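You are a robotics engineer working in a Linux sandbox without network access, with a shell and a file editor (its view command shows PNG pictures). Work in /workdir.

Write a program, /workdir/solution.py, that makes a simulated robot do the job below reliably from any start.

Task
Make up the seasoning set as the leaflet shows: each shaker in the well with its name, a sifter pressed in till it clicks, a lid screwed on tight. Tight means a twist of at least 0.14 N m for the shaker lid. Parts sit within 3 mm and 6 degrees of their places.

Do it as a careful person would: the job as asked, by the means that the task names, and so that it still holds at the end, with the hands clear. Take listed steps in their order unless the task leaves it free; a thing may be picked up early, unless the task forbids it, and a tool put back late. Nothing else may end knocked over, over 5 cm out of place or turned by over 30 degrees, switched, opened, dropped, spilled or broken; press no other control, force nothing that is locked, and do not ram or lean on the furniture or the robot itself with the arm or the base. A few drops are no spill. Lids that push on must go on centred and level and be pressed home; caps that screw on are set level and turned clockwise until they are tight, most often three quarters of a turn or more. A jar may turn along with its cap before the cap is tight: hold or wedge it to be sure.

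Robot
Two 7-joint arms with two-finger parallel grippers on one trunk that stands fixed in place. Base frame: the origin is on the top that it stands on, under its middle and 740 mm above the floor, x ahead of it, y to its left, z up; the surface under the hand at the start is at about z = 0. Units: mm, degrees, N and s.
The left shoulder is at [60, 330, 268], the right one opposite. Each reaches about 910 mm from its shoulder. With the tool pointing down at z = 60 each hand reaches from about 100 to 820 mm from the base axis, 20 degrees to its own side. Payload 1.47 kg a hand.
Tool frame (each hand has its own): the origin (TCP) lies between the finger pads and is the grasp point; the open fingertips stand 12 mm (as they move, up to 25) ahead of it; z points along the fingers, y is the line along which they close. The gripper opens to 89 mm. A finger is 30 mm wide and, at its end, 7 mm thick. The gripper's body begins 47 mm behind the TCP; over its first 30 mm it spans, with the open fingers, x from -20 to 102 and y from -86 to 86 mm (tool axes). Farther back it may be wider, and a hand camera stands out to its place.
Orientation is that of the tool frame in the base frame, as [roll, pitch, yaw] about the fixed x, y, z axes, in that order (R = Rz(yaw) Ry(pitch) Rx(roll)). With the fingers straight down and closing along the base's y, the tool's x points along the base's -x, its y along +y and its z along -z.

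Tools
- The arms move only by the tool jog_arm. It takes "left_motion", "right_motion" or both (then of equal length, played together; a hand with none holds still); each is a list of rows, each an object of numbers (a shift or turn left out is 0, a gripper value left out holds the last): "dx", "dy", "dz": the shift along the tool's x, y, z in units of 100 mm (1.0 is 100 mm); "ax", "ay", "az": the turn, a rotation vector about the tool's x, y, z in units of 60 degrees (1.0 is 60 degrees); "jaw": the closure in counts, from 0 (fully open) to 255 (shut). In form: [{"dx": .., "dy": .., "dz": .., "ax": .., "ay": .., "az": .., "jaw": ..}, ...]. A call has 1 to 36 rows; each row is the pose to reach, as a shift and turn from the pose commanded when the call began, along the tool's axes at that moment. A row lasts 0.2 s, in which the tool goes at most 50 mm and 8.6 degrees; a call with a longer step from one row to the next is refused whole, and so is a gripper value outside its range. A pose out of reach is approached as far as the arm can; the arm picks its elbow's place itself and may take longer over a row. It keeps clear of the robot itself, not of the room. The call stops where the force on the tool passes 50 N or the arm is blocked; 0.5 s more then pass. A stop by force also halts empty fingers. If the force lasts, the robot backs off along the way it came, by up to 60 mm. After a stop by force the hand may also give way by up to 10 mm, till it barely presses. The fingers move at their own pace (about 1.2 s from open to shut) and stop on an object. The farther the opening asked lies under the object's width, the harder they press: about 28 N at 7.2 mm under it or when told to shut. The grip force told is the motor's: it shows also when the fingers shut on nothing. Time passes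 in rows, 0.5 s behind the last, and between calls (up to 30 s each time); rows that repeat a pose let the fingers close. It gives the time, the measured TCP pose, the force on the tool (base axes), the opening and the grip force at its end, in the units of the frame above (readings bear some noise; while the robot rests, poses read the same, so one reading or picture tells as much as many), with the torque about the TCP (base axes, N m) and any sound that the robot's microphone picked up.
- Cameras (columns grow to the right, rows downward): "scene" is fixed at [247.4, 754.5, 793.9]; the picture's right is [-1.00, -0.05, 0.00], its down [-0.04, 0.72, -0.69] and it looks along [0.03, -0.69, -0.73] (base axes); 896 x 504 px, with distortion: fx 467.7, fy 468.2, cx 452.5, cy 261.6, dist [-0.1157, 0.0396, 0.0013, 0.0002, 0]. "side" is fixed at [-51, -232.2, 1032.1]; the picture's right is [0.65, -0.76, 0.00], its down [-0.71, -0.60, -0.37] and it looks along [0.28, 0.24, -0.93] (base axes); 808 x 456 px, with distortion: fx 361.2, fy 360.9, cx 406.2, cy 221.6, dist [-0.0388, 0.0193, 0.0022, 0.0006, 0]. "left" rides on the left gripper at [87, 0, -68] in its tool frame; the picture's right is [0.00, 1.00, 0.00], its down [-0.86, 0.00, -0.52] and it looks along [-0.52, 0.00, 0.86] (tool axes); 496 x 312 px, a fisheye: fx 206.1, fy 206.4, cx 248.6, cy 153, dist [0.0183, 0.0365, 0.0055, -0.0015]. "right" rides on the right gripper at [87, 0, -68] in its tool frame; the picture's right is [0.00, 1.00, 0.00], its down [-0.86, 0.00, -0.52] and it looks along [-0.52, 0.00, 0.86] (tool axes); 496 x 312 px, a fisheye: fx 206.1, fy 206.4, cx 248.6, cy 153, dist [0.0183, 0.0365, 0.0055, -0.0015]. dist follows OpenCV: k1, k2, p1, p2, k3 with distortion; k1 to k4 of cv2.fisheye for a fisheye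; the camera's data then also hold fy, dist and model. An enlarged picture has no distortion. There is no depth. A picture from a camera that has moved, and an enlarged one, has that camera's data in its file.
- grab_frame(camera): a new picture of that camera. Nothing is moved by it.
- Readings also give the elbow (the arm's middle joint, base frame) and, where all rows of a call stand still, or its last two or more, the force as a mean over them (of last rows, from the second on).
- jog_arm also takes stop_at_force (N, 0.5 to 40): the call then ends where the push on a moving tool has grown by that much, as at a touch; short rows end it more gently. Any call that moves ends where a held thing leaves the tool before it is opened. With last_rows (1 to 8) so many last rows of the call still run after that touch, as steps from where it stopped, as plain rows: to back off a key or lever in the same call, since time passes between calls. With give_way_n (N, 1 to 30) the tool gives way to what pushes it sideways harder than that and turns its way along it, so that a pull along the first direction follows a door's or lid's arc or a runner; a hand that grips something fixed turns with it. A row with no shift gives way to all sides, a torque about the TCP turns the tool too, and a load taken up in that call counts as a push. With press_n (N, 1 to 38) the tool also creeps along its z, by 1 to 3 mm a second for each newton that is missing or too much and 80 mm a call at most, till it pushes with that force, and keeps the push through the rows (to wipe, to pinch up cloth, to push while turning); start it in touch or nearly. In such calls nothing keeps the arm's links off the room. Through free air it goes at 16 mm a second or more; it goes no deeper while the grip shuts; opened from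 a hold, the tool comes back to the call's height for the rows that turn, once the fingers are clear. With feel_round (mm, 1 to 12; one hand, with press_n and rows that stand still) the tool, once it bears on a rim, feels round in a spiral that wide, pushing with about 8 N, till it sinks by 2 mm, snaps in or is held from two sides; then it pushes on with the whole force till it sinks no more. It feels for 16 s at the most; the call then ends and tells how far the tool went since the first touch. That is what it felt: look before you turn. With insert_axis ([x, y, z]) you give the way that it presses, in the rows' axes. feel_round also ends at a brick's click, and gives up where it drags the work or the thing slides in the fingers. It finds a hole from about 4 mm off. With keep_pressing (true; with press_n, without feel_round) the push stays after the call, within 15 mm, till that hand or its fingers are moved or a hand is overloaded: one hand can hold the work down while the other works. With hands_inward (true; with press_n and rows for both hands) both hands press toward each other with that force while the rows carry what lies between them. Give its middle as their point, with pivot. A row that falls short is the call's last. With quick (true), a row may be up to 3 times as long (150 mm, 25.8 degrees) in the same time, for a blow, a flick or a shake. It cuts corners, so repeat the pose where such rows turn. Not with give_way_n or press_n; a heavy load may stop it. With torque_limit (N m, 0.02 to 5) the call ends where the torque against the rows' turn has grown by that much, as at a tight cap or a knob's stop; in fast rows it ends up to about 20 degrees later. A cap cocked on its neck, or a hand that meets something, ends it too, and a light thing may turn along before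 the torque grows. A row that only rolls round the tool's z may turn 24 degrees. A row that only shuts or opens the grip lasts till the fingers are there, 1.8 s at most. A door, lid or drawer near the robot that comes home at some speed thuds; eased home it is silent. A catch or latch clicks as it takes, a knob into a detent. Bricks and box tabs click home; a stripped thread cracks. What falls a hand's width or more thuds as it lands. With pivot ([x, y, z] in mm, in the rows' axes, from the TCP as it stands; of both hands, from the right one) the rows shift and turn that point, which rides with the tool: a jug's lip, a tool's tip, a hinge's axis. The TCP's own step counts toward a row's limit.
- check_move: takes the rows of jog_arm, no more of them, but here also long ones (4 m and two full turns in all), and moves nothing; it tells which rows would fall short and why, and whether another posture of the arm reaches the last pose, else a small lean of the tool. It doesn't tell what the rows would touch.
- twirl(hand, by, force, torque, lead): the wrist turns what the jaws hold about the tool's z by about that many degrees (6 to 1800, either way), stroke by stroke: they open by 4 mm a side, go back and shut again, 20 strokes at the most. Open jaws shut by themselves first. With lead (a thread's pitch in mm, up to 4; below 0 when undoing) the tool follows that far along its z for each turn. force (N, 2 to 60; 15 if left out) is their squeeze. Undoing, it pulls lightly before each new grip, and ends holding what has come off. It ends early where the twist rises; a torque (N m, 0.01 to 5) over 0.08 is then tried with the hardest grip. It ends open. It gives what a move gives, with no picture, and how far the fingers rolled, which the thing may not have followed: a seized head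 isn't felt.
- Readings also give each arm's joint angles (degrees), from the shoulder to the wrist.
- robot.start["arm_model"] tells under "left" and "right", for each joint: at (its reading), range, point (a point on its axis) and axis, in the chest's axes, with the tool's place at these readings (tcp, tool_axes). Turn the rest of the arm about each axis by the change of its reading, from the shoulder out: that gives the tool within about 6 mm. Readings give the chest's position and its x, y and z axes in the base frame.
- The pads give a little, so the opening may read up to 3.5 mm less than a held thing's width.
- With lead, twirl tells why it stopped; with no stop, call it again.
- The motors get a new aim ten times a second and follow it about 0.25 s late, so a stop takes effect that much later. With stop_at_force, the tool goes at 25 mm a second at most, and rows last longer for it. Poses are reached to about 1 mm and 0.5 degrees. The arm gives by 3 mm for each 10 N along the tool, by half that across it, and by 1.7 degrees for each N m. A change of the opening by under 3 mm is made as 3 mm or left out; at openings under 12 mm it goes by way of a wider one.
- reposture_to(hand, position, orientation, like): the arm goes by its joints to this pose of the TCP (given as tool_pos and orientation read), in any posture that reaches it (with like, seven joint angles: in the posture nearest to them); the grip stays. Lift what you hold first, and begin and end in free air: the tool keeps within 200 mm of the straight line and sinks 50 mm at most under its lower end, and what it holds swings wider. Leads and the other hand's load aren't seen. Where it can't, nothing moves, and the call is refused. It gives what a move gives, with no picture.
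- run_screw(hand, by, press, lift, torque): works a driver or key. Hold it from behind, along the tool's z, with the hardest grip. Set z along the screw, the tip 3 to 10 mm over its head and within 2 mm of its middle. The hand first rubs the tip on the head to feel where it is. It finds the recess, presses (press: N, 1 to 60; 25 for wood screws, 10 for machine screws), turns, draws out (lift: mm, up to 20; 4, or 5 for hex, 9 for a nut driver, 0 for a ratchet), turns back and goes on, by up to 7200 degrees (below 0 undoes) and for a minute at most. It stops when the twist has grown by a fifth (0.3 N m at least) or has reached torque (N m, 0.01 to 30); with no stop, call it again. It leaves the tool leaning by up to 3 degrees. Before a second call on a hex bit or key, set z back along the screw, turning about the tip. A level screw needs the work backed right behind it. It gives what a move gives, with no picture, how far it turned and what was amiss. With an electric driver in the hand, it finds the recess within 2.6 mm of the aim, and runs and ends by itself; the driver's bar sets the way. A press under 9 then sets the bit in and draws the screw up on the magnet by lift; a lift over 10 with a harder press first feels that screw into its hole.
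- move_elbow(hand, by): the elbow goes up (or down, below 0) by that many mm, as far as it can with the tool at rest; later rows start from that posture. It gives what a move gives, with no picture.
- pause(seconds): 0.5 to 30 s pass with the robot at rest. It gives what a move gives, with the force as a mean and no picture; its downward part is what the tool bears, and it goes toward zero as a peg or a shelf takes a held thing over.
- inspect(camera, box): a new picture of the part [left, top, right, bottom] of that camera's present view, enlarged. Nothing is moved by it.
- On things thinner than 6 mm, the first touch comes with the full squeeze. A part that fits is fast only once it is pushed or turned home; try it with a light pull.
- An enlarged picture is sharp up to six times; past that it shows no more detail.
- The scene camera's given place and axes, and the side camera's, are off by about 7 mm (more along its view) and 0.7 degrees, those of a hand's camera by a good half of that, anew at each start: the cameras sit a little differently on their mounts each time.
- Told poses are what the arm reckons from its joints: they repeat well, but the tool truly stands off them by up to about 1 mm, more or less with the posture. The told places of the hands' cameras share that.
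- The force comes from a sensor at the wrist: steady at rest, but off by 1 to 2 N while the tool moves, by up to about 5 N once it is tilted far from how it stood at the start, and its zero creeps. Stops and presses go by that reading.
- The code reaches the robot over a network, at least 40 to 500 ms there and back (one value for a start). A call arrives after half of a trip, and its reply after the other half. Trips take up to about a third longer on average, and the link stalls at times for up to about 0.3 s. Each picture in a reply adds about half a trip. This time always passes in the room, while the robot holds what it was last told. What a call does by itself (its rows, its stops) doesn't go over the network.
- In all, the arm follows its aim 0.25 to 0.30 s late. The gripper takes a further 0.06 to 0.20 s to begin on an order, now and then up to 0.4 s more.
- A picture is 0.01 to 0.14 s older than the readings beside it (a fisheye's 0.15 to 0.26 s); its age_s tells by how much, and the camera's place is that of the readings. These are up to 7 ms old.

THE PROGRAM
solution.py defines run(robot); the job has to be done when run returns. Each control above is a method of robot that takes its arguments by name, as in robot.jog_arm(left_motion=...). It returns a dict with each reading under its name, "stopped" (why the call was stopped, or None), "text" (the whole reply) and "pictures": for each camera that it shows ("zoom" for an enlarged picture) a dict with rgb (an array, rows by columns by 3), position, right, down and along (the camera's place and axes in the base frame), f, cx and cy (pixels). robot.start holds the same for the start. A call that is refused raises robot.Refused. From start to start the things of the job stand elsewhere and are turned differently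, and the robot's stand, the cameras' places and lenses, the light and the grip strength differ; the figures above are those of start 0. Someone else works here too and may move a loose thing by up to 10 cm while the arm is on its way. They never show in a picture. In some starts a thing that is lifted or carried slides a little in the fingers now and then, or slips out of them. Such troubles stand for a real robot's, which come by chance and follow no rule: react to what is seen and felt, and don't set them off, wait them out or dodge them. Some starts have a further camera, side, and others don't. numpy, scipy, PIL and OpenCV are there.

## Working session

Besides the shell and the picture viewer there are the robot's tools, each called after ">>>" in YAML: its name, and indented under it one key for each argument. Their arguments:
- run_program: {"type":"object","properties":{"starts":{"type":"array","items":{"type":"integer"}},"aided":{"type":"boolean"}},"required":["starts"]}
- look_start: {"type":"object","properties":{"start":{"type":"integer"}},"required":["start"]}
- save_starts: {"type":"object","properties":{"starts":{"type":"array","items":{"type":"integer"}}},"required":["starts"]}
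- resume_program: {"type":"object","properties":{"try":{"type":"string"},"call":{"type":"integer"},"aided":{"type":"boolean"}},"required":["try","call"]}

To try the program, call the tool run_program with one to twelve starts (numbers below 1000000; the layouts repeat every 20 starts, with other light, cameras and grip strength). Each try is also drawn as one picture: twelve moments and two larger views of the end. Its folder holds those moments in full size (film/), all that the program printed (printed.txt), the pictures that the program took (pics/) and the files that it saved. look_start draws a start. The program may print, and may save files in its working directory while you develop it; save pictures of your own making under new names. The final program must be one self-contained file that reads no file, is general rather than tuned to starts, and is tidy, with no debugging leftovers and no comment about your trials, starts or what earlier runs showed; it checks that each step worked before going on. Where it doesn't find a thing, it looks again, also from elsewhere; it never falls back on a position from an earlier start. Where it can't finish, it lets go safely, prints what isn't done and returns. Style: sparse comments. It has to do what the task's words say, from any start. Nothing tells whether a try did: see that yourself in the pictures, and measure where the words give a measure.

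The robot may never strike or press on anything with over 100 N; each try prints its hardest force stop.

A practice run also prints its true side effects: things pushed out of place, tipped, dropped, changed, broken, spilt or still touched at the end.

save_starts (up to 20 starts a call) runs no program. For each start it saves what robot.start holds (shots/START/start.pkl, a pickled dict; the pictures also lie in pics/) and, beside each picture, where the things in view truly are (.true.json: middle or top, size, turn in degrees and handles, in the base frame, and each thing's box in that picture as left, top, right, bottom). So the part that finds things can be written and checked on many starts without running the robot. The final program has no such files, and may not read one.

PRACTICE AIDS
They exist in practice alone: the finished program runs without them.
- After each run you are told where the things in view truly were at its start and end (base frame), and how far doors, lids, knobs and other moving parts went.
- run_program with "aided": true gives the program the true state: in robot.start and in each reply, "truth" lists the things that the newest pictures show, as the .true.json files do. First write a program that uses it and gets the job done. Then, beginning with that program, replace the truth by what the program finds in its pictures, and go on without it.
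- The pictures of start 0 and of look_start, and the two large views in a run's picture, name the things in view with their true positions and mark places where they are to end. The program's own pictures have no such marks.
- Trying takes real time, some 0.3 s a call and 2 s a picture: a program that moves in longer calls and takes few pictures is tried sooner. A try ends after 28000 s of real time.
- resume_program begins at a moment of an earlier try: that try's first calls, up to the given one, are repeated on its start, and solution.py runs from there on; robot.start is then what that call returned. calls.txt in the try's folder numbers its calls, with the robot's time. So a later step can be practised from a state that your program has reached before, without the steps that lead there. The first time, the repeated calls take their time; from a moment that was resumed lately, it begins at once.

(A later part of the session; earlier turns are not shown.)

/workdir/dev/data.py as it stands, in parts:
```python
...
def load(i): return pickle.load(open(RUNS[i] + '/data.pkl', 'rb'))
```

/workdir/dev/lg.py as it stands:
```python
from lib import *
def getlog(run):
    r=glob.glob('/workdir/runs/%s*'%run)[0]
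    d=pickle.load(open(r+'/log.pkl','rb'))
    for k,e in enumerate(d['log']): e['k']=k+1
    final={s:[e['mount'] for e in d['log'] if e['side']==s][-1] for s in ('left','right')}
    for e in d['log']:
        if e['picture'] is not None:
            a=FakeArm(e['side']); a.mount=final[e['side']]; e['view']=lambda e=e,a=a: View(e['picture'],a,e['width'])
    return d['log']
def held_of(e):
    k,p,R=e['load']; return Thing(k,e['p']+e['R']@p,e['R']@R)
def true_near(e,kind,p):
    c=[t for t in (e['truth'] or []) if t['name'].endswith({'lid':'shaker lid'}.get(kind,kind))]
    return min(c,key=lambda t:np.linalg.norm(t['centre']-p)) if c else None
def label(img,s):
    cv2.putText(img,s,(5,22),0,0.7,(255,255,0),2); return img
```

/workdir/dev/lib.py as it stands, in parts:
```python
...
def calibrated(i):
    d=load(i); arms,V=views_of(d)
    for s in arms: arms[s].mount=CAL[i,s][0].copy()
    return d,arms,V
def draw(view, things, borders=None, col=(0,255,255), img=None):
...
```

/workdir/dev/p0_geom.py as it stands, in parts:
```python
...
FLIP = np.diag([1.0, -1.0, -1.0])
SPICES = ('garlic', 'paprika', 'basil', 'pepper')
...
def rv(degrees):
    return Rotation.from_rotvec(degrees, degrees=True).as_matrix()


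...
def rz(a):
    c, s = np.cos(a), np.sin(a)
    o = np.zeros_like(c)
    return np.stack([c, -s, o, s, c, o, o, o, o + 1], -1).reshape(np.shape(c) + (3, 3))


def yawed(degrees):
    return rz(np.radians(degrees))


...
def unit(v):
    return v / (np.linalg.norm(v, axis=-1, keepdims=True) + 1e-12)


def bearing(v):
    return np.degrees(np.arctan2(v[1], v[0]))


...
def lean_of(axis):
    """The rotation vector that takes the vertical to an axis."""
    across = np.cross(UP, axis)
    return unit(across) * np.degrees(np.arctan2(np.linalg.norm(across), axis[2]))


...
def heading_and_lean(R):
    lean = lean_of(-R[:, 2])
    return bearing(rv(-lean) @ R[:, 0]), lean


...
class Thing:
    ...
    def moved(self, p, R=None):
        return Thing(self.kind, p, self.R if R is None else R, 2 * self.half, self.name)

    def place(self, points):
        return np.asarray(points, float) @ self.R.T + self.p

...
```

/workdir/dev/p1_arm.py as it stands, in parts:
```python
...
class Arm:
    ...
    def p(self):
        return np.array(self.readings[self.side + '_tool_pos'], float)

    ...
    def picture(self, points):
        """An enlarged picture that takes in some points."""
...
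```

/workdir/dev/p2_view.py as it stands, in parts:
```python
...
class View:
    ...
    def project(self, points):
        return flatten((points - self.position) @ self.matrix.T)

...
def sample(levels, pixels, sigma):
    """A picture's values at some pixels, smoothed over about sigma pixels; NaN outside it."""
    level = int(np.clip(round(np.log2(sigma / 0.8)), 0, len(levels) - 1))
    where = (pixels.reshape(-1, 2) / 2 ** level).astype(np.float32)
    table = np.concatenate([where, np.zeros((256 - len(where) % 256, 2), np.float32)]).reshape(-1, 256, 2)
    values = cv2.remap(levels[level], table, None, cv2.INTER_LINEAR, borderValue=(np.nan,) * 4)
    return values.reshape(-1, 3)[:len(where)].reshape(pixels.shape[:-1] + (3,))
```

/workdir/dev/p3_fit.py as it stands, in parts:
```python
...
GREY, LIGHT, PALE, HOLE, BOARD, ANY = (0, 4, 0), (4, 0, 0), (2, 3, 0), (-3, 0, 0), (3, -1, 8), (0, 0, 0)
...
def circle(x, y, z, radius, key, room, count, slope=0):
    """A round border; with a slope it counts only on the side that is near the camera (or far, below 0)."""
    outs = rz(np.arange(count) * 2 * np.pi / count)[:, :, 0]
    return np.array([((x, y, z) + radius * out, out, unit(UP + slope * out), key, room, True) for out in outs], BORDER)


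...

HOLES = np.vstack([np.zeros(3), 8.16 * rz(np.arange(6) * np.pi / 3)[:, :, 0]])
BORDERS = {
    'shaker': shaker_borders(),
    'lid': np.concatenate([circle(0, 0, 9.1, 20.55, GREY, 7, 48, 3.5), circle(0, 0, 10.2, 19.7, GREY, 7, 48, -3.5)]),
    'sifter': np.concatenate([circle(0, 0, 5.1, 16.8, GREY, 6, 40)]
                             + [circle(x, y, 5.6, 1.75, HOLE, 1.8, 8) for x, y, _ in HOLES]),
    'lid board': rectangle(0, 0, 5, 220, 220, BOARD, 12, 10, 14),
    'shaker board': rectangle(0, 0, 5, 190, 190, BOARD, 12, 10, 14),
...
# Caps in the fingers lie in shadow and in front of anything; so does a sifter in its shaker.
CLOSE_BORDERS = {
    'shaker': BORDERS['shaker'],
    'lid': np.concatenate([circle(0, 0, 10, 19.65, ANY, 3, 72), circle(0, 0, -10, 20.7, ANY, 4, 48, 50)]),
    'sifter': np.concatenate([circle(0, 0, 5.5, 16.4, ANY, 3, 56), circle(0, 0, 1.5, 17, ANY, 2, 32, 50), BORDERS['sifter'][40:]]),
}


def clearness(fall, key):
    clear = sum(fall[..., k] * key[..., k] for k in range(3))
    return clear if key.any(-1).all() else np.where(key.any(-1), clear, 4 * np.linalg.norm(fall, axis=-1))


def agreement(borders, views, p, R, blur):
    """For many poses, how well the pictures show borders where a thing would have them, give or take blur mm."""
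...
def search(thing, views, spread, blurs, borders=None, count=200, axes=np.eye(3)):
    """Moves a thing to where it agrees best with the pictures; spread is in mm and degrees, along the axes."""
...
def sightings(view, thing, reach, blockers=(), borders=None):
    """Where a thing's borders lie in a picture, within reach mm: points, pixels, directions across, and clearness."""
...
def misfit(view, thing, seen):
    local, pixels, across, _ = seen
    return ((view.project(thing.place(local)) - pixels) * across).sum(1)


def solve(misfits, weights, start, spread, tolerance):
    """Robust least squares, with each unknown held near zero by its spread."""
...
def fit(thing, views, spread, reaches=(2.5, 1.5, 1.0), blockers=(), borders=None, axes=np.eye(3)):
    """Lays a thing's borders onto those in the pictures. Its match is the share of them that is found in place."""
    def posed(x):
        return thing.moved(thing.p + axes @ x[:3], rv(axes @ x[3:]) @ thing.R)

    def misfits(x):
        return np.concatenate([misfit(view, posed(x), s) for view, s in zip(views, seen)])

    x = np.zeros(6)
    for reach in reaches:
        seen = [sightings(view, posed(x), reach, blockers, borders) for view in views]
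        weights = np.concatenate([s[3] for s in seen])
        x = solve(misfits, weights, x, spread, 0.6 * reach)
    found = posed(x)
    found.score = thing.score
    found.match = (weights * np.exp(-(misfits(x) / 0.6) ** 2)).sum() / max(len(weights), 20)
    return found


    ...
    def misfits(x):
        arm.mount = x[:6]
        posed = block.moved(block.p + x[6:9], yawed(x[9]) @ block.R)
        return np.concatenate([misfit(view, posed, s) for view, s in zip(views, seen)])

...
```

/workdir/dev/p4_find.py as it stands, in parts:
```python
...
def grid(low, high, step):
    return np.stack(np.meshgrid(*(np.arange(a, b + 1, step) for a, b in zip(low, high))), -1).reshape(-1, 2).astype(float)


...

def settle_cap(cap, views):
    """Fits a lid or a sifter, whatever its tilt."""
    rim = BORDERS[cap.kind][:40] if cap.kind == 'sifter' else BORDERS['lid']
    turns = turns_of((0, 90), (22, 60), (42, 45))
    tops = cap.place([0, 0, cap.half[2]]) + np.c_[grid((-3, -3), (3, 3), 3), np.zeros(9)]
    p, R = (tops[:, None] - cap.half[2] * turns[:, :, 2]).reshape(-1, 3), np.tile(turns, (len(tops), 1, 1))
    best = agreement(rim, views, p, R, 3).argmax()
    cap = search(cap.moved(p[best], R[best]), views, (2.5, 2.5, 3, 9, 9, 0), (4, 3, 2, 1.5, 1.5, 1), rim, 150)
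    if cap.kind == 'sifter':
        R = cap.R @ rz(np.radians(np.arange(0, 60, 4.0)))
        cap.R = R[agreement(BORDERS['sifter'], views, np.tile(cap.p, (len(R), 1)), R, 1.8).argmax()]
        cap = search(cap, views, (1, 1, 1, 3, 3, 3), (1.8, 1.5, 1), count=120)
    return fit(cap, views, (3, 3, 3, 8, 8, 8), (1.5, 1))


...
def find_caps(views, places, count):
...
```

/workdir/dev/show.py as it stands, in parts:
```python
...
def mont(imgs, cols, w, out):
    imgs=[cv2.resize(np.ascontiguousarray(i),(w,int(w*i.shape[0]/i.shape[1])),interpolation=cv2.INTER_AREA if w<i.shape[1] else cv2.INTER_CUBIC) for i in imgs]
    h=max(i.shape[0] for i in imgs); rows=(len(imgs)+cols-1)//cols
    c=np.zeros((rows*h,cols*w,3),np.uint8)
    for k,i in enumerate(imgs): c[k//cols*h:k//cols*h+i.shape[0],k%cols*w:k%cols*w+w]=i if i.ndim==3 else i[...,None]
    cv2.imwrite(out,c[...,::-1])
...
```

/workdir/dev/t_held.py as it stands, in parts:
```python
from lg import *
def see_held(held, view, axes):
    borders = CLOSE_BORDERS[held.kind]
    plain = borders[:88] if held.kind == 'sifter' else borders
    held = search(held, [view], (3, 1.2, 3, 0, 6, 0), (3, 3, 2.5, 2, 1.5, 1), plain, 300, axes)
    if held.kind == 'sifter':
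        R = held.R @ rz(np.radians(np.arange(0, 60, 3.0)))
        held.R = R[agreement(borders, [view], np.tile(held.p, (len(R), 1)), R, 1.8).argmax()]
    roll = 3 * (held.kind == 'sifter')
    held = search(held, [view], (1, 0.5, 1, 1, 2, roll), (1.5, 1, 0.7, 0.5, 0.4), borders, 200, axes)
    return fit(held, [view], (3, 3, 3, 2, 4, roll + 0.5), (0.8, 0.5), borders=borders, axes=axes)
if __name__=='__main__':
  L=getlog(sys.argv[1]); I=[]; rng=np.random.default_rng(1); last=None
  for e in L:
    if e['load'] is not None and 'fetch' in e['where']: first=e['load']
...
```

```bash
cd /workdir/dev && python3 - <<'E'
s=open('p3_fit.py').read()
a=s.index("CLOSE_BORDERS = {"); b=s.index("def clearness")
s=s[:a]+'''CLOSE_BORDERS = {
    'shaker': BORDERS['shaker'],
    'lid': np.concatenate([circle(0, 0, 10, 19.65, ANY, 3, 72), circle(0, 0, -10, 20.7, ANY, 4, 48, 50),
                           circle(0, 0, 8.9, 20.5, ANY, 1, 32, 50)]),
    'sifter': np.concatenate([circle(0, 0, 5.5, 16.4, ANY, 3, 56), circle(0, 0, 1.5, 17, ANY, 2, 32, 50),
                              circle(0, 0, 4.9, 17, ANY, 0.6, 24, 50), SIFTER_HOLES]),
}


'''+s[b:]
s=s.replace('''HOLES = np.vstack([np.zeros(3), 8.16 * rz(np.arange(6) * np.pi / 3)[:, :, 0]])
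''','''SIFTER_RIM = circle(0, 0, 5.1, 16.8, GREY, 6, 40)
SIFTER_HOLES = np.concatenate([circle(x, y, 5.5, 1.75, HOLE, 1.8, 8)
                               for x, y, _ in [(0, 0, 0), *8.16 * rz(np.arange(6) * np.pi / 3)[:, :, 0]]])
''')
s=s.replace('''    'sifter': np.concatenate([circle(0, 0, 5.1, 16.8, GREY, 6, 40)]
                             + [circle(x, y, 5.6, 1.75, HOLE, 1.8, 8) for x, y, _ in HOLES]),
''','''    'sifter': np.concatenate([SIFTER_RIM, SIFTER_HOLES]),
''')
open('p3_fit.py','w').write(s)
s=open('p4_find.py').read()
s=s.replace("BORDERS['sifter'][:40] if cap.kind == 'sifter' else","SIFTER_RIM if cap.kind == 'sifter' else").replace("BORDERS['sifter'][40:]","SIFTER_HOLES")
s=s.replace('''def settle_cap(cap, views):''','''def spun(sifter, views):
    """A sifter, turned so that its holes lie on those in the pictures."""
    R = sifter.R @ rz(np.radians(np.arange(0, 60, 3.0)))
    return sifter.moved(sifter.p, R[agreement(SIFTER_HOLES, views, np.tile(sifter.p, (len(R), 1)), R, 1.8).argmax()])


def settle_cap(cap, views):''')
s=s.replace('''        R = cap.R @ rz(np.radians(np.arange(0, 60, 4.0)))
        cap.R = R[agreement(BORDERS['sifter'], views, np.tile(cap.p, (len(R), 1)), R, 1.8).argmax()]
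        cap = search(cap, views, (1, 1, 1, 3, 3, 3), (1.8, 1.5, 1), count=120)''','''        cap = search(spun(cap, views), views, (1, 1, 1, 3, 3, 3), (1.8, 1.5, 1), count=120)''')
s=s.rstrip('\n')+'''


def see_held(held, view, axes):
    """Where a thing sits between the fingers, in which it may have slid or swung; axes are the tool's."""
    borders, roll = CLOSE_BORDERS[held.kind], 3 * (held.kind == 'sifter')
    held = search(held, [view], (3, 1.2, 3, 0, 6, 0), (3, 3, 2.5, 2, 1.5, 1), borders[borders['room'] >= 2], 300, axes)
    held = search(spun(held, [view]) if roll else held, [view], (1, 0.5, 1, 1, 2, roll), (1.5, 1, 0.7, 0.5), borders, 200, axes)
    far = held.place([0, 0, held.half[2]]) - held.half[0] * axes[:, 0]
    swung = [held.moved(far + turn @ (held.p - far), turn @ held.R) for turn in rv(np.outer(np.arange(-6, 7, 1.5), axes[:, 1]))]
    return max((fit(thing, [view], (3, 3, 3, 2, 4, roll + 0.5), (0.8, 0.5, 0.4), borders=borders, axes=axes) for thing in swung),
               key=lambda thing: thing.match)
'''
open('p4_find.py','w').write(s)
s=open('t_held.py').read()
a=s.index("def see_held"); b=s.index("if __name__")
open('t_held.py','w').write(s[:a]+s[b:])
s=open('p3_fit.py').read()
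s=s.replace("np.exp(-(misfits(x) / 0.6) ** 2)","np.exp(-(misfits(x) / (0.6 * min(reach, 1))) ** 2)")
open('p3_fit.py','w').write(s)
E
time python3 t_held.py 012 | awk 'NR<20 || NR>33'
```

```text
139 l shaker prior [ 0.3   0.   22.41] est [ 0.82  0.21 22.04  0.43  0.06  0.72  0.  ] maxdev [0.03 0.02 0.03]
186 l shaker prior [ 0.11 -0.   20.85] est [ 0.44 -0.89 20.39  0.28  0.03  0.65  0.  ] maxdev [0.01 0.   0.01]
246 l shaker prior [ 0.22  0.   21.83] est [ 0.59 -0.83 21.48  0.5  -0.14  0.66  0.  ] maxdev [0.01 0.   0.01]
333 l shaker prior [-0.59  0.   21.42] est [ 0.03  0.27 20.69  0.31  0.01  0.69  0.  ] maxdev [0.04 0.03 0.03]
378 r sifter prior [-0.33 -0.   23.63] est [-0.16  1.78 23.54 -0.08 -0.54  0.91  0.  ] maxdev [0.47 0.44 0.42]
459 l sifter prior [-0.01  0.   23.45] est [ 0.86 -0.29 23.33 -0.03  0.63  0.89  0.  ] maxdev [0.66 0.59 0.58]
468 l sifter prior [-0.01  0.   23.45] est [ 0.92 -0.71 23.07 -0.06  0.2   0.9   0.  ] maxdev [5.64 5.09 3.95]
476 l sifter prior [-0.01  0.   23.45] est [ 1.05 -0.63 23.01 -0.08  0.18  0.9   0.  ] maxdev [0.56 0.51 0.49]
485 l sifter prior [-0.01  0.   23.45] est [ 0.66 -0.69 23.67 -0.15  0.9   0.86  0.  ] maxdev [0.49 0.44 0.42]
534 l sifter prior [-0.26 -0.   24.09] est [ 0.49 -0.6  24.92  0.82  0.35  0.89  0.  ] maxdev [0.2  0.18 0.18]
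594 r sifter prior [-0.15  0.   23.28] est [-1.43  1.66 23.93 -0.19  0.24  0.9   0.  ] maxdev [0.36 0.34 0.32]
679 l sifter prior [ 0.04 -0.   24.43] est [-2.8   0.46 25.08  0.24  0.7   0.88  0.  ] maxdev [0.11 0.1  0.11]
730 r lid prior [-0.2   0.   18.88] est [ 0.4   2.16 18.93 -0.23  0.14  0.78  0.  ] maxdev [0.06 0.05 0.04]
746 r lid prior [-0.2   0.   18.88] est [ 0.2   1.53 19.07 -0.54 -3.38  0.76  0.  ] maxdev [0.05 0.04 0.04]
754 r lid prior [-0.2   0.   18.88] est [ 0.07  1.54 18.7  -0.61 -3.87  0.78  0.  ] maxdev [0.05 0.04 0.03]
794 l lid prior [-0.22 -0.   18.42] est [-0.64  0.21 18.21  0.2   0.15  0.81  0.  ] maxdev [0.02 0.02 0.02]
798 l lid prior [-0.22 -0.   18.42] est [-0.73  0.35 17.96  0.18  0.19  0.81  0.  ] maxdev [0.01 0.01 0.01]
802 l lid prior [-0.22 -0.   18.42] est [-0.43  0.32 18.06  0.16  0.25  0.82  0.  ] maxdev [0.05 0.03 0.04]
806 l lid prior [-0.22 -0.   18.42] est [-0.52  0.46 18.    0.1   0.2   0.82  0.  ] maxdev [0.02 0.02 0.02]
1074 l lid prior [ 0.07  0.   18.96] est [-0.03  0.64 18.59  0.45  0.15  0.82  0.  ] maxdev [0.02 0.01 0.02]
1110 r lid prior [-0.01  0.   19.43] est [ 0.35  1.76 19.16 -0.41  0.02  0.77  0.  ] maxdev [0.04 0.03 0.03]
1119 r lid prior [-0.01  0.   19.43] est [  2.16   1.21  13.55   3.16 -15.     0.52   0.  ] maxdev [0.75 0.72 0.53]
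1153 r lid prior [ 0.36 -0.   18.68] est [-1.09  1.82 18.64 -0.12  0.33  0.79  0.  ] maxdev [0.06 0.05 0.05]
1169 r lid prior [ 0.36 -0.   18.68] est [-1.2   1.52 18.5   0.34 -3.54  0.79  0.  ] maxdev [0.01 0.   0.01]
real	0m41.137s
user	0m44.372s
sys	0m0.373s
```

```bash
cd /workdir/dev && cat > t_a.py <<'E'
from lg import *
L=getlog('012'); I=[]
for k in (468,594):
    e=L[k-1]; v=e['view'](); h=see_held(held_of(e),v,e['R'])
    img=np.clip((v.picture['rgb']/np.percentile(v.picture['rgb'][200:350,150:350],95))**0.8*200,0,255).astype(np.uint8)
    img=cv2.resize(img,None,fx=2,fy=2,interpolation=cv2.INTER_CUBIC)
    b=CLOSE_BORDERS['sifter']; P=h.place(b['at']); ok=(unit(v.position-P)*(b['face']@h.R.T)).sum(1)>0.2
    for u in v.project(P[ok]): cv2.circle(img,tuple(((u+.25)*2*16).round().astype(int).tolist()),20,(0,255,255),-1,cv2.LINE_AA,4)
    I.append(img[240:830,180:830])
mont(I,2,650,'/workdir/pics/m.png')
E
python3 t_a.py
```

```text
(no output)
```

View /workdir/pics/m.png

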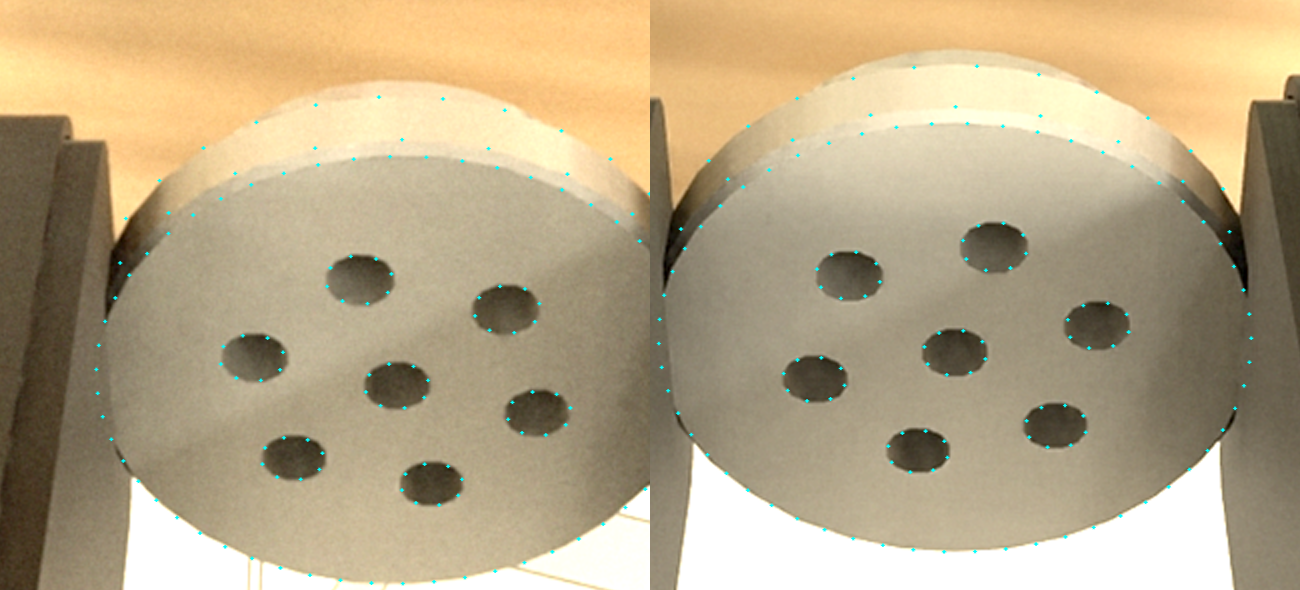

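```bash
cd /workdir/dev && cat > t_a.py <<'E'
from lg import *
L=getlog('012')
def holes(r,n=12): return np.concatenate([circle(x, y, 5.5, r, HOLE, 1.8, n) for x, y, _ in [(0, 0, 0), *8.16 * rz(np.arange(6) * np.pi / 3)[:, :, 0]]])
for e in L:
    if 'gauge_load' in e['where'] and e['load'][0]=='sifter':
        v=e['view'](); h=see_held(held_of(e),v,e['R'])
        g=fit(h,[v],(9,9,9,9,9,9),(0.8,0.6,0.6),borders=holes(1.85),axes=e['R'])
        out=[]
        for b in (holes(1.85),circle(0,0,5.5,16.4,ANY,3,96),circle(0,0,1.5,17,ANY,2,96,50),circle(0,0,4.9,17,ANY,.6,96,50)):
            s=sightings(v,g,0.5,(),b); r=misfit(v,g,s); w=s[3]>0.3; out.append(np.median(r[w]))
        s=sightings(v,g,0.5,(),circle(0,0,5.5,16.4,ANY,3,96)); r=misfit(v,g,s); x=(g.place(s[0])-g.p)@e['R'][:,0]
        print(e['k'],(h.p-e['p'])@e['R'],(g.p-e['p'])@e['R'],lean_of(FLIP@e['R'].T@g.R[:,2])[:2],np.array(out),'near/far',np.median(r[x>8]).round(2),np.median(r[x<-8]).round(2))
E
python3 t_a.py
```

```text
378 [-0.16  1.78 23.54] [-1.6   1.74 24.94] [ 0.01 -0.1 ] [ 0.01 -0.17 -0.21 -0.08] near/far -0.18 -0.13
459 [ 0.86 -0.29 23.33] [ 0.12 -0.25 24.03] [-0.03  0.38] [ 0.02 -0.18 -0.22 -0.12] near/far -0.2 -0.13
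468 [ 1.7  -0.75 22.36] [-0.14 -0.67 24.06] [-0.02  0.26] [ 0.02 -0.17 -0.22 -0.08] near/far -0.19 -0.14
476 [ 2.07 -0.68 22.08] [-0.06 -0.58 24.04] [-0.07  0.28] [ 0.02 -0.17 -0.21 -0.1 ] near/far -0.22 -0.14
485 [ 1.42 -0.72 22.99] [ 0.33 -0.67 24.  ] [-0.11  0.37] [ 0.02 -0.17 -0.21 -0.08] near/far -0.19 -0.13
534 [ 0.49 -0.6  24.92] [-0.62 -0.55 25.98] [0.83 0.39] [ 0.02 -0.2  -0.24 -0.1 ] near/far -0.22 -0.14
594 [-1.43  1.66 23.93] [-2.33  1.64 24.81] [-0.17  0.2 ] [ 0.01 -0.17 -0.22 -0.08] near/far -0.2 -0.14
679 [-2.8   0.46 25.08] [-3.5   0.48 25.75] [0.3  0.44] [ 0.02 -0.18 -0.22 -0.1 ] near/far -0.2 -0.14
```

```bash
cd /workdir/dev && cat > t_a.py <<'E'
from lg import *
def holes(R,r,n=12): return np.concatenate([circle(x, y, 5.5, r, HOLE, 1.8, n) for x, y, _ in [(0, 0, 0), *R * rz(np.arange(6) * np.pi / 3)[:, :, 0]]])
out={'s':[],'l':[],'h':[]}
S=pickle.load(open('shakers.pkl','rb'))
for i in range(0,20,2):
    d,arms,V=calibrated(i)
    for name,kind in (('sifter','sifter'),('shaker lid','lid')):
        vs=[v for v in V if v.tag==name]
        for k in range(0,len(vs)-1,2):
            p2=vs[k:k+2]; c=p2[0].position; ray=np.linalg.solve(p2[0].matrix,[248,248,1]); p=c+ray*(20-c[2])/ray[2]
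            f=find_caps(p2,grid(p[:2]-18,p[:2]+18,6),1)
            if not f or f[0].tilt>6 or f[0].kind!=kind: continue
            b=holes(8.06,1.8) if kind=='sifter' else CLOSE_BORDERS['lid']
            t=fit(f[0].moved(f[0].p,yawed(f[0].yaw)),p2,(3,3,3,0,0,3),(1,.6,.6),borders=b)
            for v in p2:
                g=fit(t,[v],(9,9,9,0,0,3),(.6,.6),borders=b); los=t.p-v.position
                out[kind[0]].append((g.p-t.p)@unit(los)/np.linalg.norm(los)*100)
    for n in SPICES:
        p2=[v for v in V if v.tag==n+' shaker']; t=fit(Thing('shaker',*S[i,n]),p2,(3,3,3,5,5,5))
        if t.tilt>4: continue
        for v in p2:
            g=fit(t,[v],(9,9,9,0,0,3),(1,.6)); los=t.p-v.position; out['h'].append((g.p-t.p)@unit(los)/np.linalg.norm(los)*100)
for k,v in out.items(): print(k,len(v),'depth error %',np.percentile(v,[10,25,50,75,90]))
E
python3 t_a.py
```

```text
s 76 depth error % [0.48 0.57 0.73 0.89 0.95]
l 56 depth error % [-0.11 -0.04  0.06  0.18  0.28]
h 74 depth error % [-0.13 -0.08 -0.01  0.08  0.18]
```

```bash
cd /workdir/dev && python3 - <<'E'
s=open('p3_fit.py').read()
s=s.replace("circle(x, y, 5.5, 1.75, HOLE, 1.8, 8)","circle(x, y, 5.5, 1.8, HOLE, 1.8, 10)").replace("*8.16 * rz","*8 * rz")
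s=s.replace("circle(0, 0, 5.5, 16.4, ANY, 3, 56), circle(0, 0, 1.5, 17, ANY, 2, 32, 50)","circle(0, 0, 5.5, 16.25, ANY, 3, 56), circle(0, 0, 1.5, 16.87, ANY, 2, 32, 50)").replace("circle(0, 0, 4.9, 17, ANY, 0.6, 24, 50)","circle(0, 0, 4.9, 16.76, ANY, 0.6, 24, 50)")
s=s.replace("circle(0, 0, 5.1, 16.8, GREY, 6, 40)","circle(0, 0, 5.1, 16.7, GREY, 6, 40)")
open('p3_fit.py','w').write(s)
E
python3 t_held.py 012 | grep sifter
cat > t_a.py <<'E'
from lg import *
L=getlog('012'); I=[]
for e in [e for e in L if 'gauge_seat' in e['where']]:
    if e['k'] in (140,247,379,535,731,795):
        I.append(label(draw(e['view'](),[]),'%d'%e['k']))
mont(I,3,440,'/workdir/pics/m.png')
for e in L[296:304]: print(e['k'],e['where'],e['control'],e['p'],heading_and_lean(e['R'])[0].round(),e['q'])
E
python3 t_a.py
```

```text
378 r sifter prior [-0.33 -0.   23.63] est [ 0.36  1.78 23.02 -0.09 -0.25  0.96  0.  ] maxdev [0.43 0.4  0.38]
459 l sifter prior [-0.01  0.   23.45] est [ 1.57 -0.3  22.64 -0.12  0.75  0.93  0.  ] maxdev [0.65 0.59 0.6 ]
468 l sifter prior [-0.01  0.   23.45] est [ 1.6  -0.74 22.41  0.02  0.36  0.94  0.  ] maxdev [5.99 5.39 4.08]
476 l sifter prior [-0.01  0.   23.45] est [ 1.89 -0.66 22.2  -0.05  0.18  0.94  0.  ] maxdev [0.69 0.62 0.59]
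485 l sifter prior [-0.01  0.   23.45] est [ 1.9  -0.74 22.51 -0.12  0.6   0.92  0.  ] maxdev [1.21 1.06 1.11]
534 l sifter prior [-0.26 -0.   24.09] est [ 1.34 -0.63 24.11  0.78  0.35  0.93  0.  ] maxdev [0.05 0.04 0.04]
594 r sifter prior [-0.15  0.   23.28] est [-1.05  1.65 23.54 -0.17  0.68  0.93  0.  ] maxdev [0.34 0.31 0.3 ]
679 l sifter prior [ 0.04 -0.   24.43] est [-1.81  0.42 24.16  0.25  0.61  0.91  0.  ] maxdev [0.14 0.13 0.12]
297 fetch/take/settle jog_arm [260.1 359.7  71.9] -90.0 [ 10.1 -46.3 -28.9 179.5 -28.5  46.8 -80.5]
298 fetch/take/settle jog_arm [260.  359.7  72.8] -90.0 [ 10.1 -46.6 -28.1 179.5 -28.5  47.1 -79.5]
299 fetch/take/feel jog_arm [259.9 358.7  67. ] -90.0 [ 10.1 -44.9 -28.5 179.9 -29.   45.1 -79.2]
300 fetch/take/grip jog_arm [260.  358.7  67.2] -90.0 [ 10.1 -44.9 -28.4 179.9 -29.   45.1 -79.2]
301 fetch/glide jog_arm [259.5 358.7 111.7] -90.0 [ 11.6 -55.8 -24.8 176.1 -24.2  59.5 -79.7]
302 put_down/go/travel reposture_to [335.6 375.2 113.1] 0.0 [ -1.3 -28.2  -8.8 163.7  -6.1  44.4  -4.6]
303 put_down/go/travel/rest pause [335.4 375.2 113.2] -0.0 [ -1.2 -28.2  -8.8 163.7  -6.2  44.4  -4.7]
304 put_down/feel jog_arm [335.8 375.   74.8] -0.0 [ -1.  -20.8  -9.4 166.1  -6.2  34.6  -4.8]
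```

View /workdir/pics/m.png

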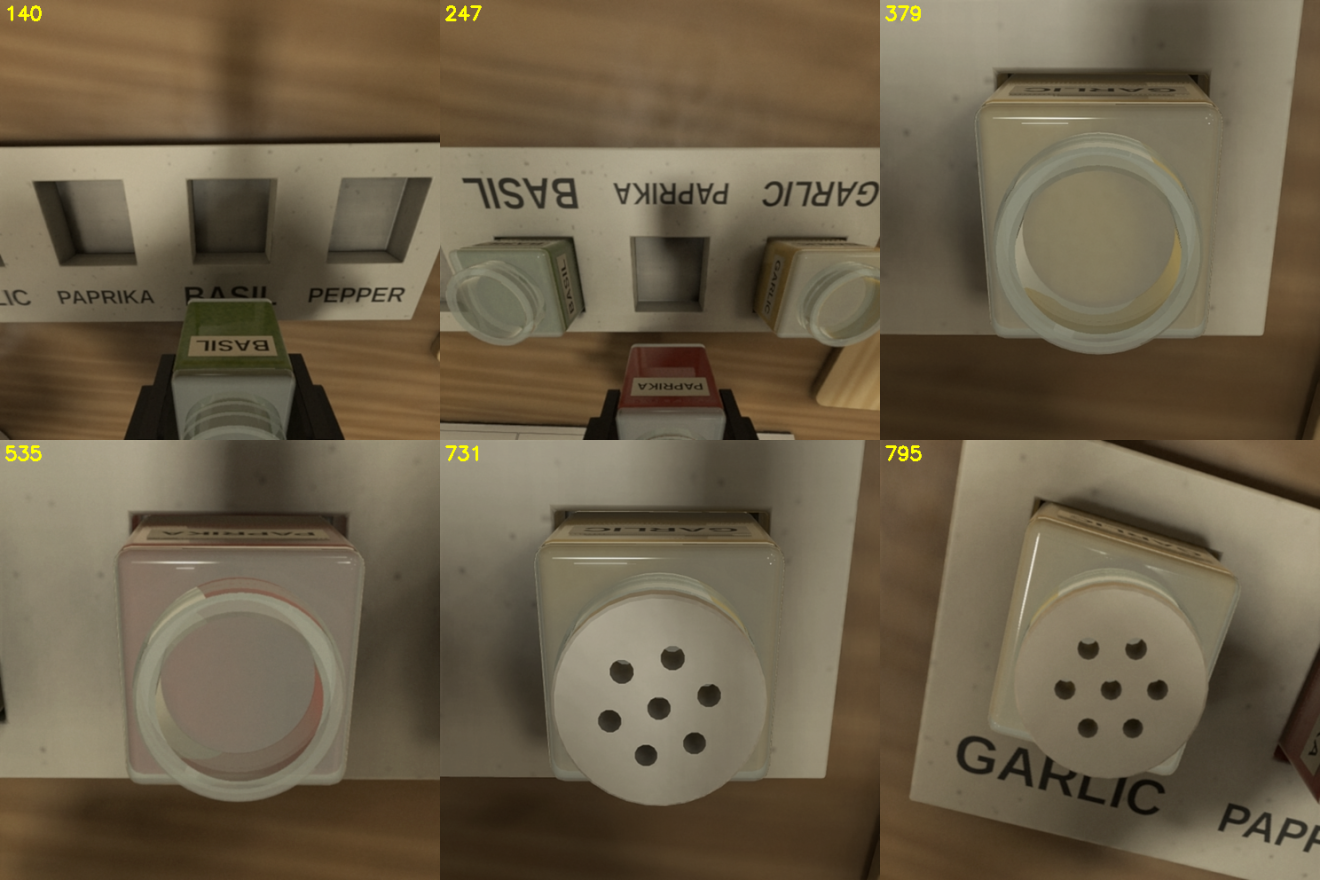

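```bash
cd /workdir/dev && python3 - <<'E'
s=open('p3_fit.py').read()
a=s.index("    'sifter': np.concatenate([circle(0, 0, 5.5, 16.25"); b=s.index("}",a)
s=s[:a]+"    'sifter': np.concatenate([circle(0, 0, 5.5, 16.25, ANY, 3, 48, -3.5), circle(0, 0, 1.5, 16.87, ANY, 2, 24, 50), SIFTER_HOLES]),\n"+s[b:]
open('p3_fit.py','w').write(s)
s=open('p4_find.py').read()
a=s.index("def see_held")
s=s[:a]+'''def see_closely(thing, view, axes, spread):
    """Fits a thing that may lie well off its expected pose, from a few starts along the first of the axes."""
    borders, found = CLOSE_BORDERS[thing.kind], []
    coarse = borders[borders['room'] >= 2]
    spin = np.array([0, 0, 0, 0, 0, 3 if thing.kind == 'sifter' else 0.3])
    for shift in (0, 1.5, -1.5):
        near = thing.moved(thing.p + shift * spread[0] * axes[:, 0])
        near = search(near, [view], spread, (3, 3, 2.5, 2, 1.5), coarse, 250, axes)
        near = spun(near, [view]) if thing.kind == 'sifter' else near
        near = search(near, [view], np.divide(spread, 3) + spin, (1.8, 1.5, 1, 0.7, 0.5), borders, 200, axes)
        far = near.place([0, 0, near.half[2]]) - near.half[0] * axes[:, 0]
        for turn in rv(np.outer(spread[4] * np.linspace(-1, 1, 9 if thing.kind == 'lid' else 3), axes[:, 1])):
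            found.append(fit(near.moved(far + turn @ (near.p - far), turn @ near.R), [view], 2 * np.array(spread) + spin + 0.3,
                             (1, 0.6, 0.5, 0.4), borders=borders, axes=axes))
    return max(found, key=lambda t: t.match)


def see_held(held, view, axes):
    """Where a thing sits between the fingers, in which it may have slid or swung."""
    return see_closely(held, view, axes, (3, 1.2, 3, 0.3, 6, 0))
'''
open('p4_find.py','w').write(s)
E
time python3 t_held.py 012 | awk 'NR<17 || NR>35'
```

```text
139 l shaker prior [ 0.3   0.   22.41] est [ 0.82  0.35 22.04  0.19  0.06  0.72  0.  ] maxdev [0.   0.   0.01]
186 l shaker prior [ 0.11 -0.   20.85] est [ 0.46 -0.8  20.39  0.14  0.01  0.65  0.  ] maxdev [0.   0.   0.01]
246 l shaker prior [ 0.22  0.   21.83] est [ 0.55 -0.67 21.5   0.02  0.05  0.64  0.  ] maxdev [0.01 0.   0.1 ]
333 l shaker prior [-0.59  0.   21.42] est [-0.    0.4  20.71  0.06  0.05  0.69  0.  ] maxdev [0.01 0.   0.01]
378 r sifter prior [-0.33 -0.   23.63] est [ 0.08  1.77 23.28 -0.11 -0.04  0.99  0.  ] maxdev [0.33 0.3  0.28]
459 l sifter prior [-0.01  0.   23.45] est [ 1.8  -0.33 22.43 -0.04  0.49  0.97  0.  ] maxdev [0.12 0.11 0.1 ]
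468 l sifter prior [-0.01  0.   23.45] est [ 1.54 -0.72 22.46 -0.22  0.36  0.96  0.  ] maxdev [0.21 0.19 0.17]
476 l sifter prior [-0.01  0.   23.45] est [ 1.6  -0.65 22.46 -0.13  0.4   0.96  0.  ] maxdev [0.1  0.09 0.08]
485 l sifter prior [-0.01  0.   23.45] est [ 1.94 -0.74 22.47 -0.13  0.49  0.96  0.  ] maxdev [0.11 0.1  0.09]
534 l sifter prior [-0.26 -0.   24.09] est [ 1.1  -0.58 24.33  0.22  0.48  0.94  0.  ] maxdev [0.04 0.04 0.04]
594 r sifter prior [-0.15  0.   23.28] est [-0.64  1.67 23.16 -0.35  0.28  0.98  0.  ] maxdev [0.09 0.08 0.08]
679 l sifter prior [ 0.04 -0.   24.43] est [-1.67  0.39 24.02  0.42  0.45  0.92  0.  ] maxdev [0.1  0.09 0.08]
730 r lid prior [-0.2   0.   18.88] est [ 0.47  2.15 18.88 -0.2   0.09  0.78  0.  ] maxdev [0.03 0.02 0.02]
746 r lid prior [-0.2   0.   18.88] est [ 0.51  1.53 18.83 -0.45 -3.61  0.78  0.  ] maxdev [0.17 0.13 0.13]
754 r lid prior [-0.2   0.   18.88] est [ 0.21  1.53 18.59 -0.58 -3.96  0.79  0.  ] maxdev [0.04 0.04 0.02]
794 l lid prior [-0.22 -0.   18.42] est [-0.64  0.22 18.21  0.16  0.15  0.81  0.  ] maxdev [0.02 0.02 0.01]
1119 r lid prior [-0.01  0.   19.43] est [  2.92   2.27  12.42   0.42 -14.33   0.48   0.  ] maxdev [0.1  0.23 0.35]
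1153 r lid prior [ 0.36 -0.   18.68] est [-1.03  1.82 18.59 -0.1   0.29  0.8   0.  ] maxdev [0.03 0.02 0.03]
1169 r lid prior [ 0.36 -0.   18.68] est [-1.18  1.54 18.47  0.27 -3.54  0.79  0.  ] maxdev [0.05 0.03 0.04]
real	2m2.347s
user	2m9.212s
sys	0m0.456s
```

```bash
cd /workdir/dev && cat > t_a.py <<'E'
from lg import *
L=getlog('012'); I=[]
def polar(v,t,z,r0,r1):
    a=np.radians(np.arange(0,360,0.75))[None,:]; r=np.arange(r0,r1,0.04)[:,None]
    az=bearing((v.position-t.p)@t.R); a=a+np.radians(az)-np.pi
    P=t.place(np.stack([r*np.cos(a),r*np.sin(a),0*r*a+z],-1))
    im=np.nan_to_num(sample(v.colours,v.project(P),0.7)); lo,hi=np.percentile(im,[2,98]); im=np.clip((im-lo)*230/(hi-lo),0,255).astype(np.uint8)
    for k in range(int(r0)+1,int(r1)+1): cv2.putText(im,'%d-'%k,(0,int((k-r0)/0.04)+4),0,0.4,(0,255,255),1)
    return im
for k,p,z in ((379,(300.4,217.4),46.2),(535,(307.6,139.7),45.6),(595,(315.2,68.4),46.2),(680,(323,-8.1),45.6)):
    v=L[k-1]['view'](); t=Thing('shaker',(*p,z),yawed(-84))
    t=fit(t,[v],(2,2,0,0,0,0),(1,.6,.5),borders=circle(0,0,36,13.6,ANY,2,60)); print(t.p)
    I.append(polar(v,t,36,12,19))
mont(I,2,600,'/workdir/pics/m.png')
E
python3 t_a.py
```

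```text
[300.12 217.52  46.2 ]
[307.26 139.62  45.6 ]
[314.95  68.54  46.2 ]
[323.56  -7.93  45.6 ]
```

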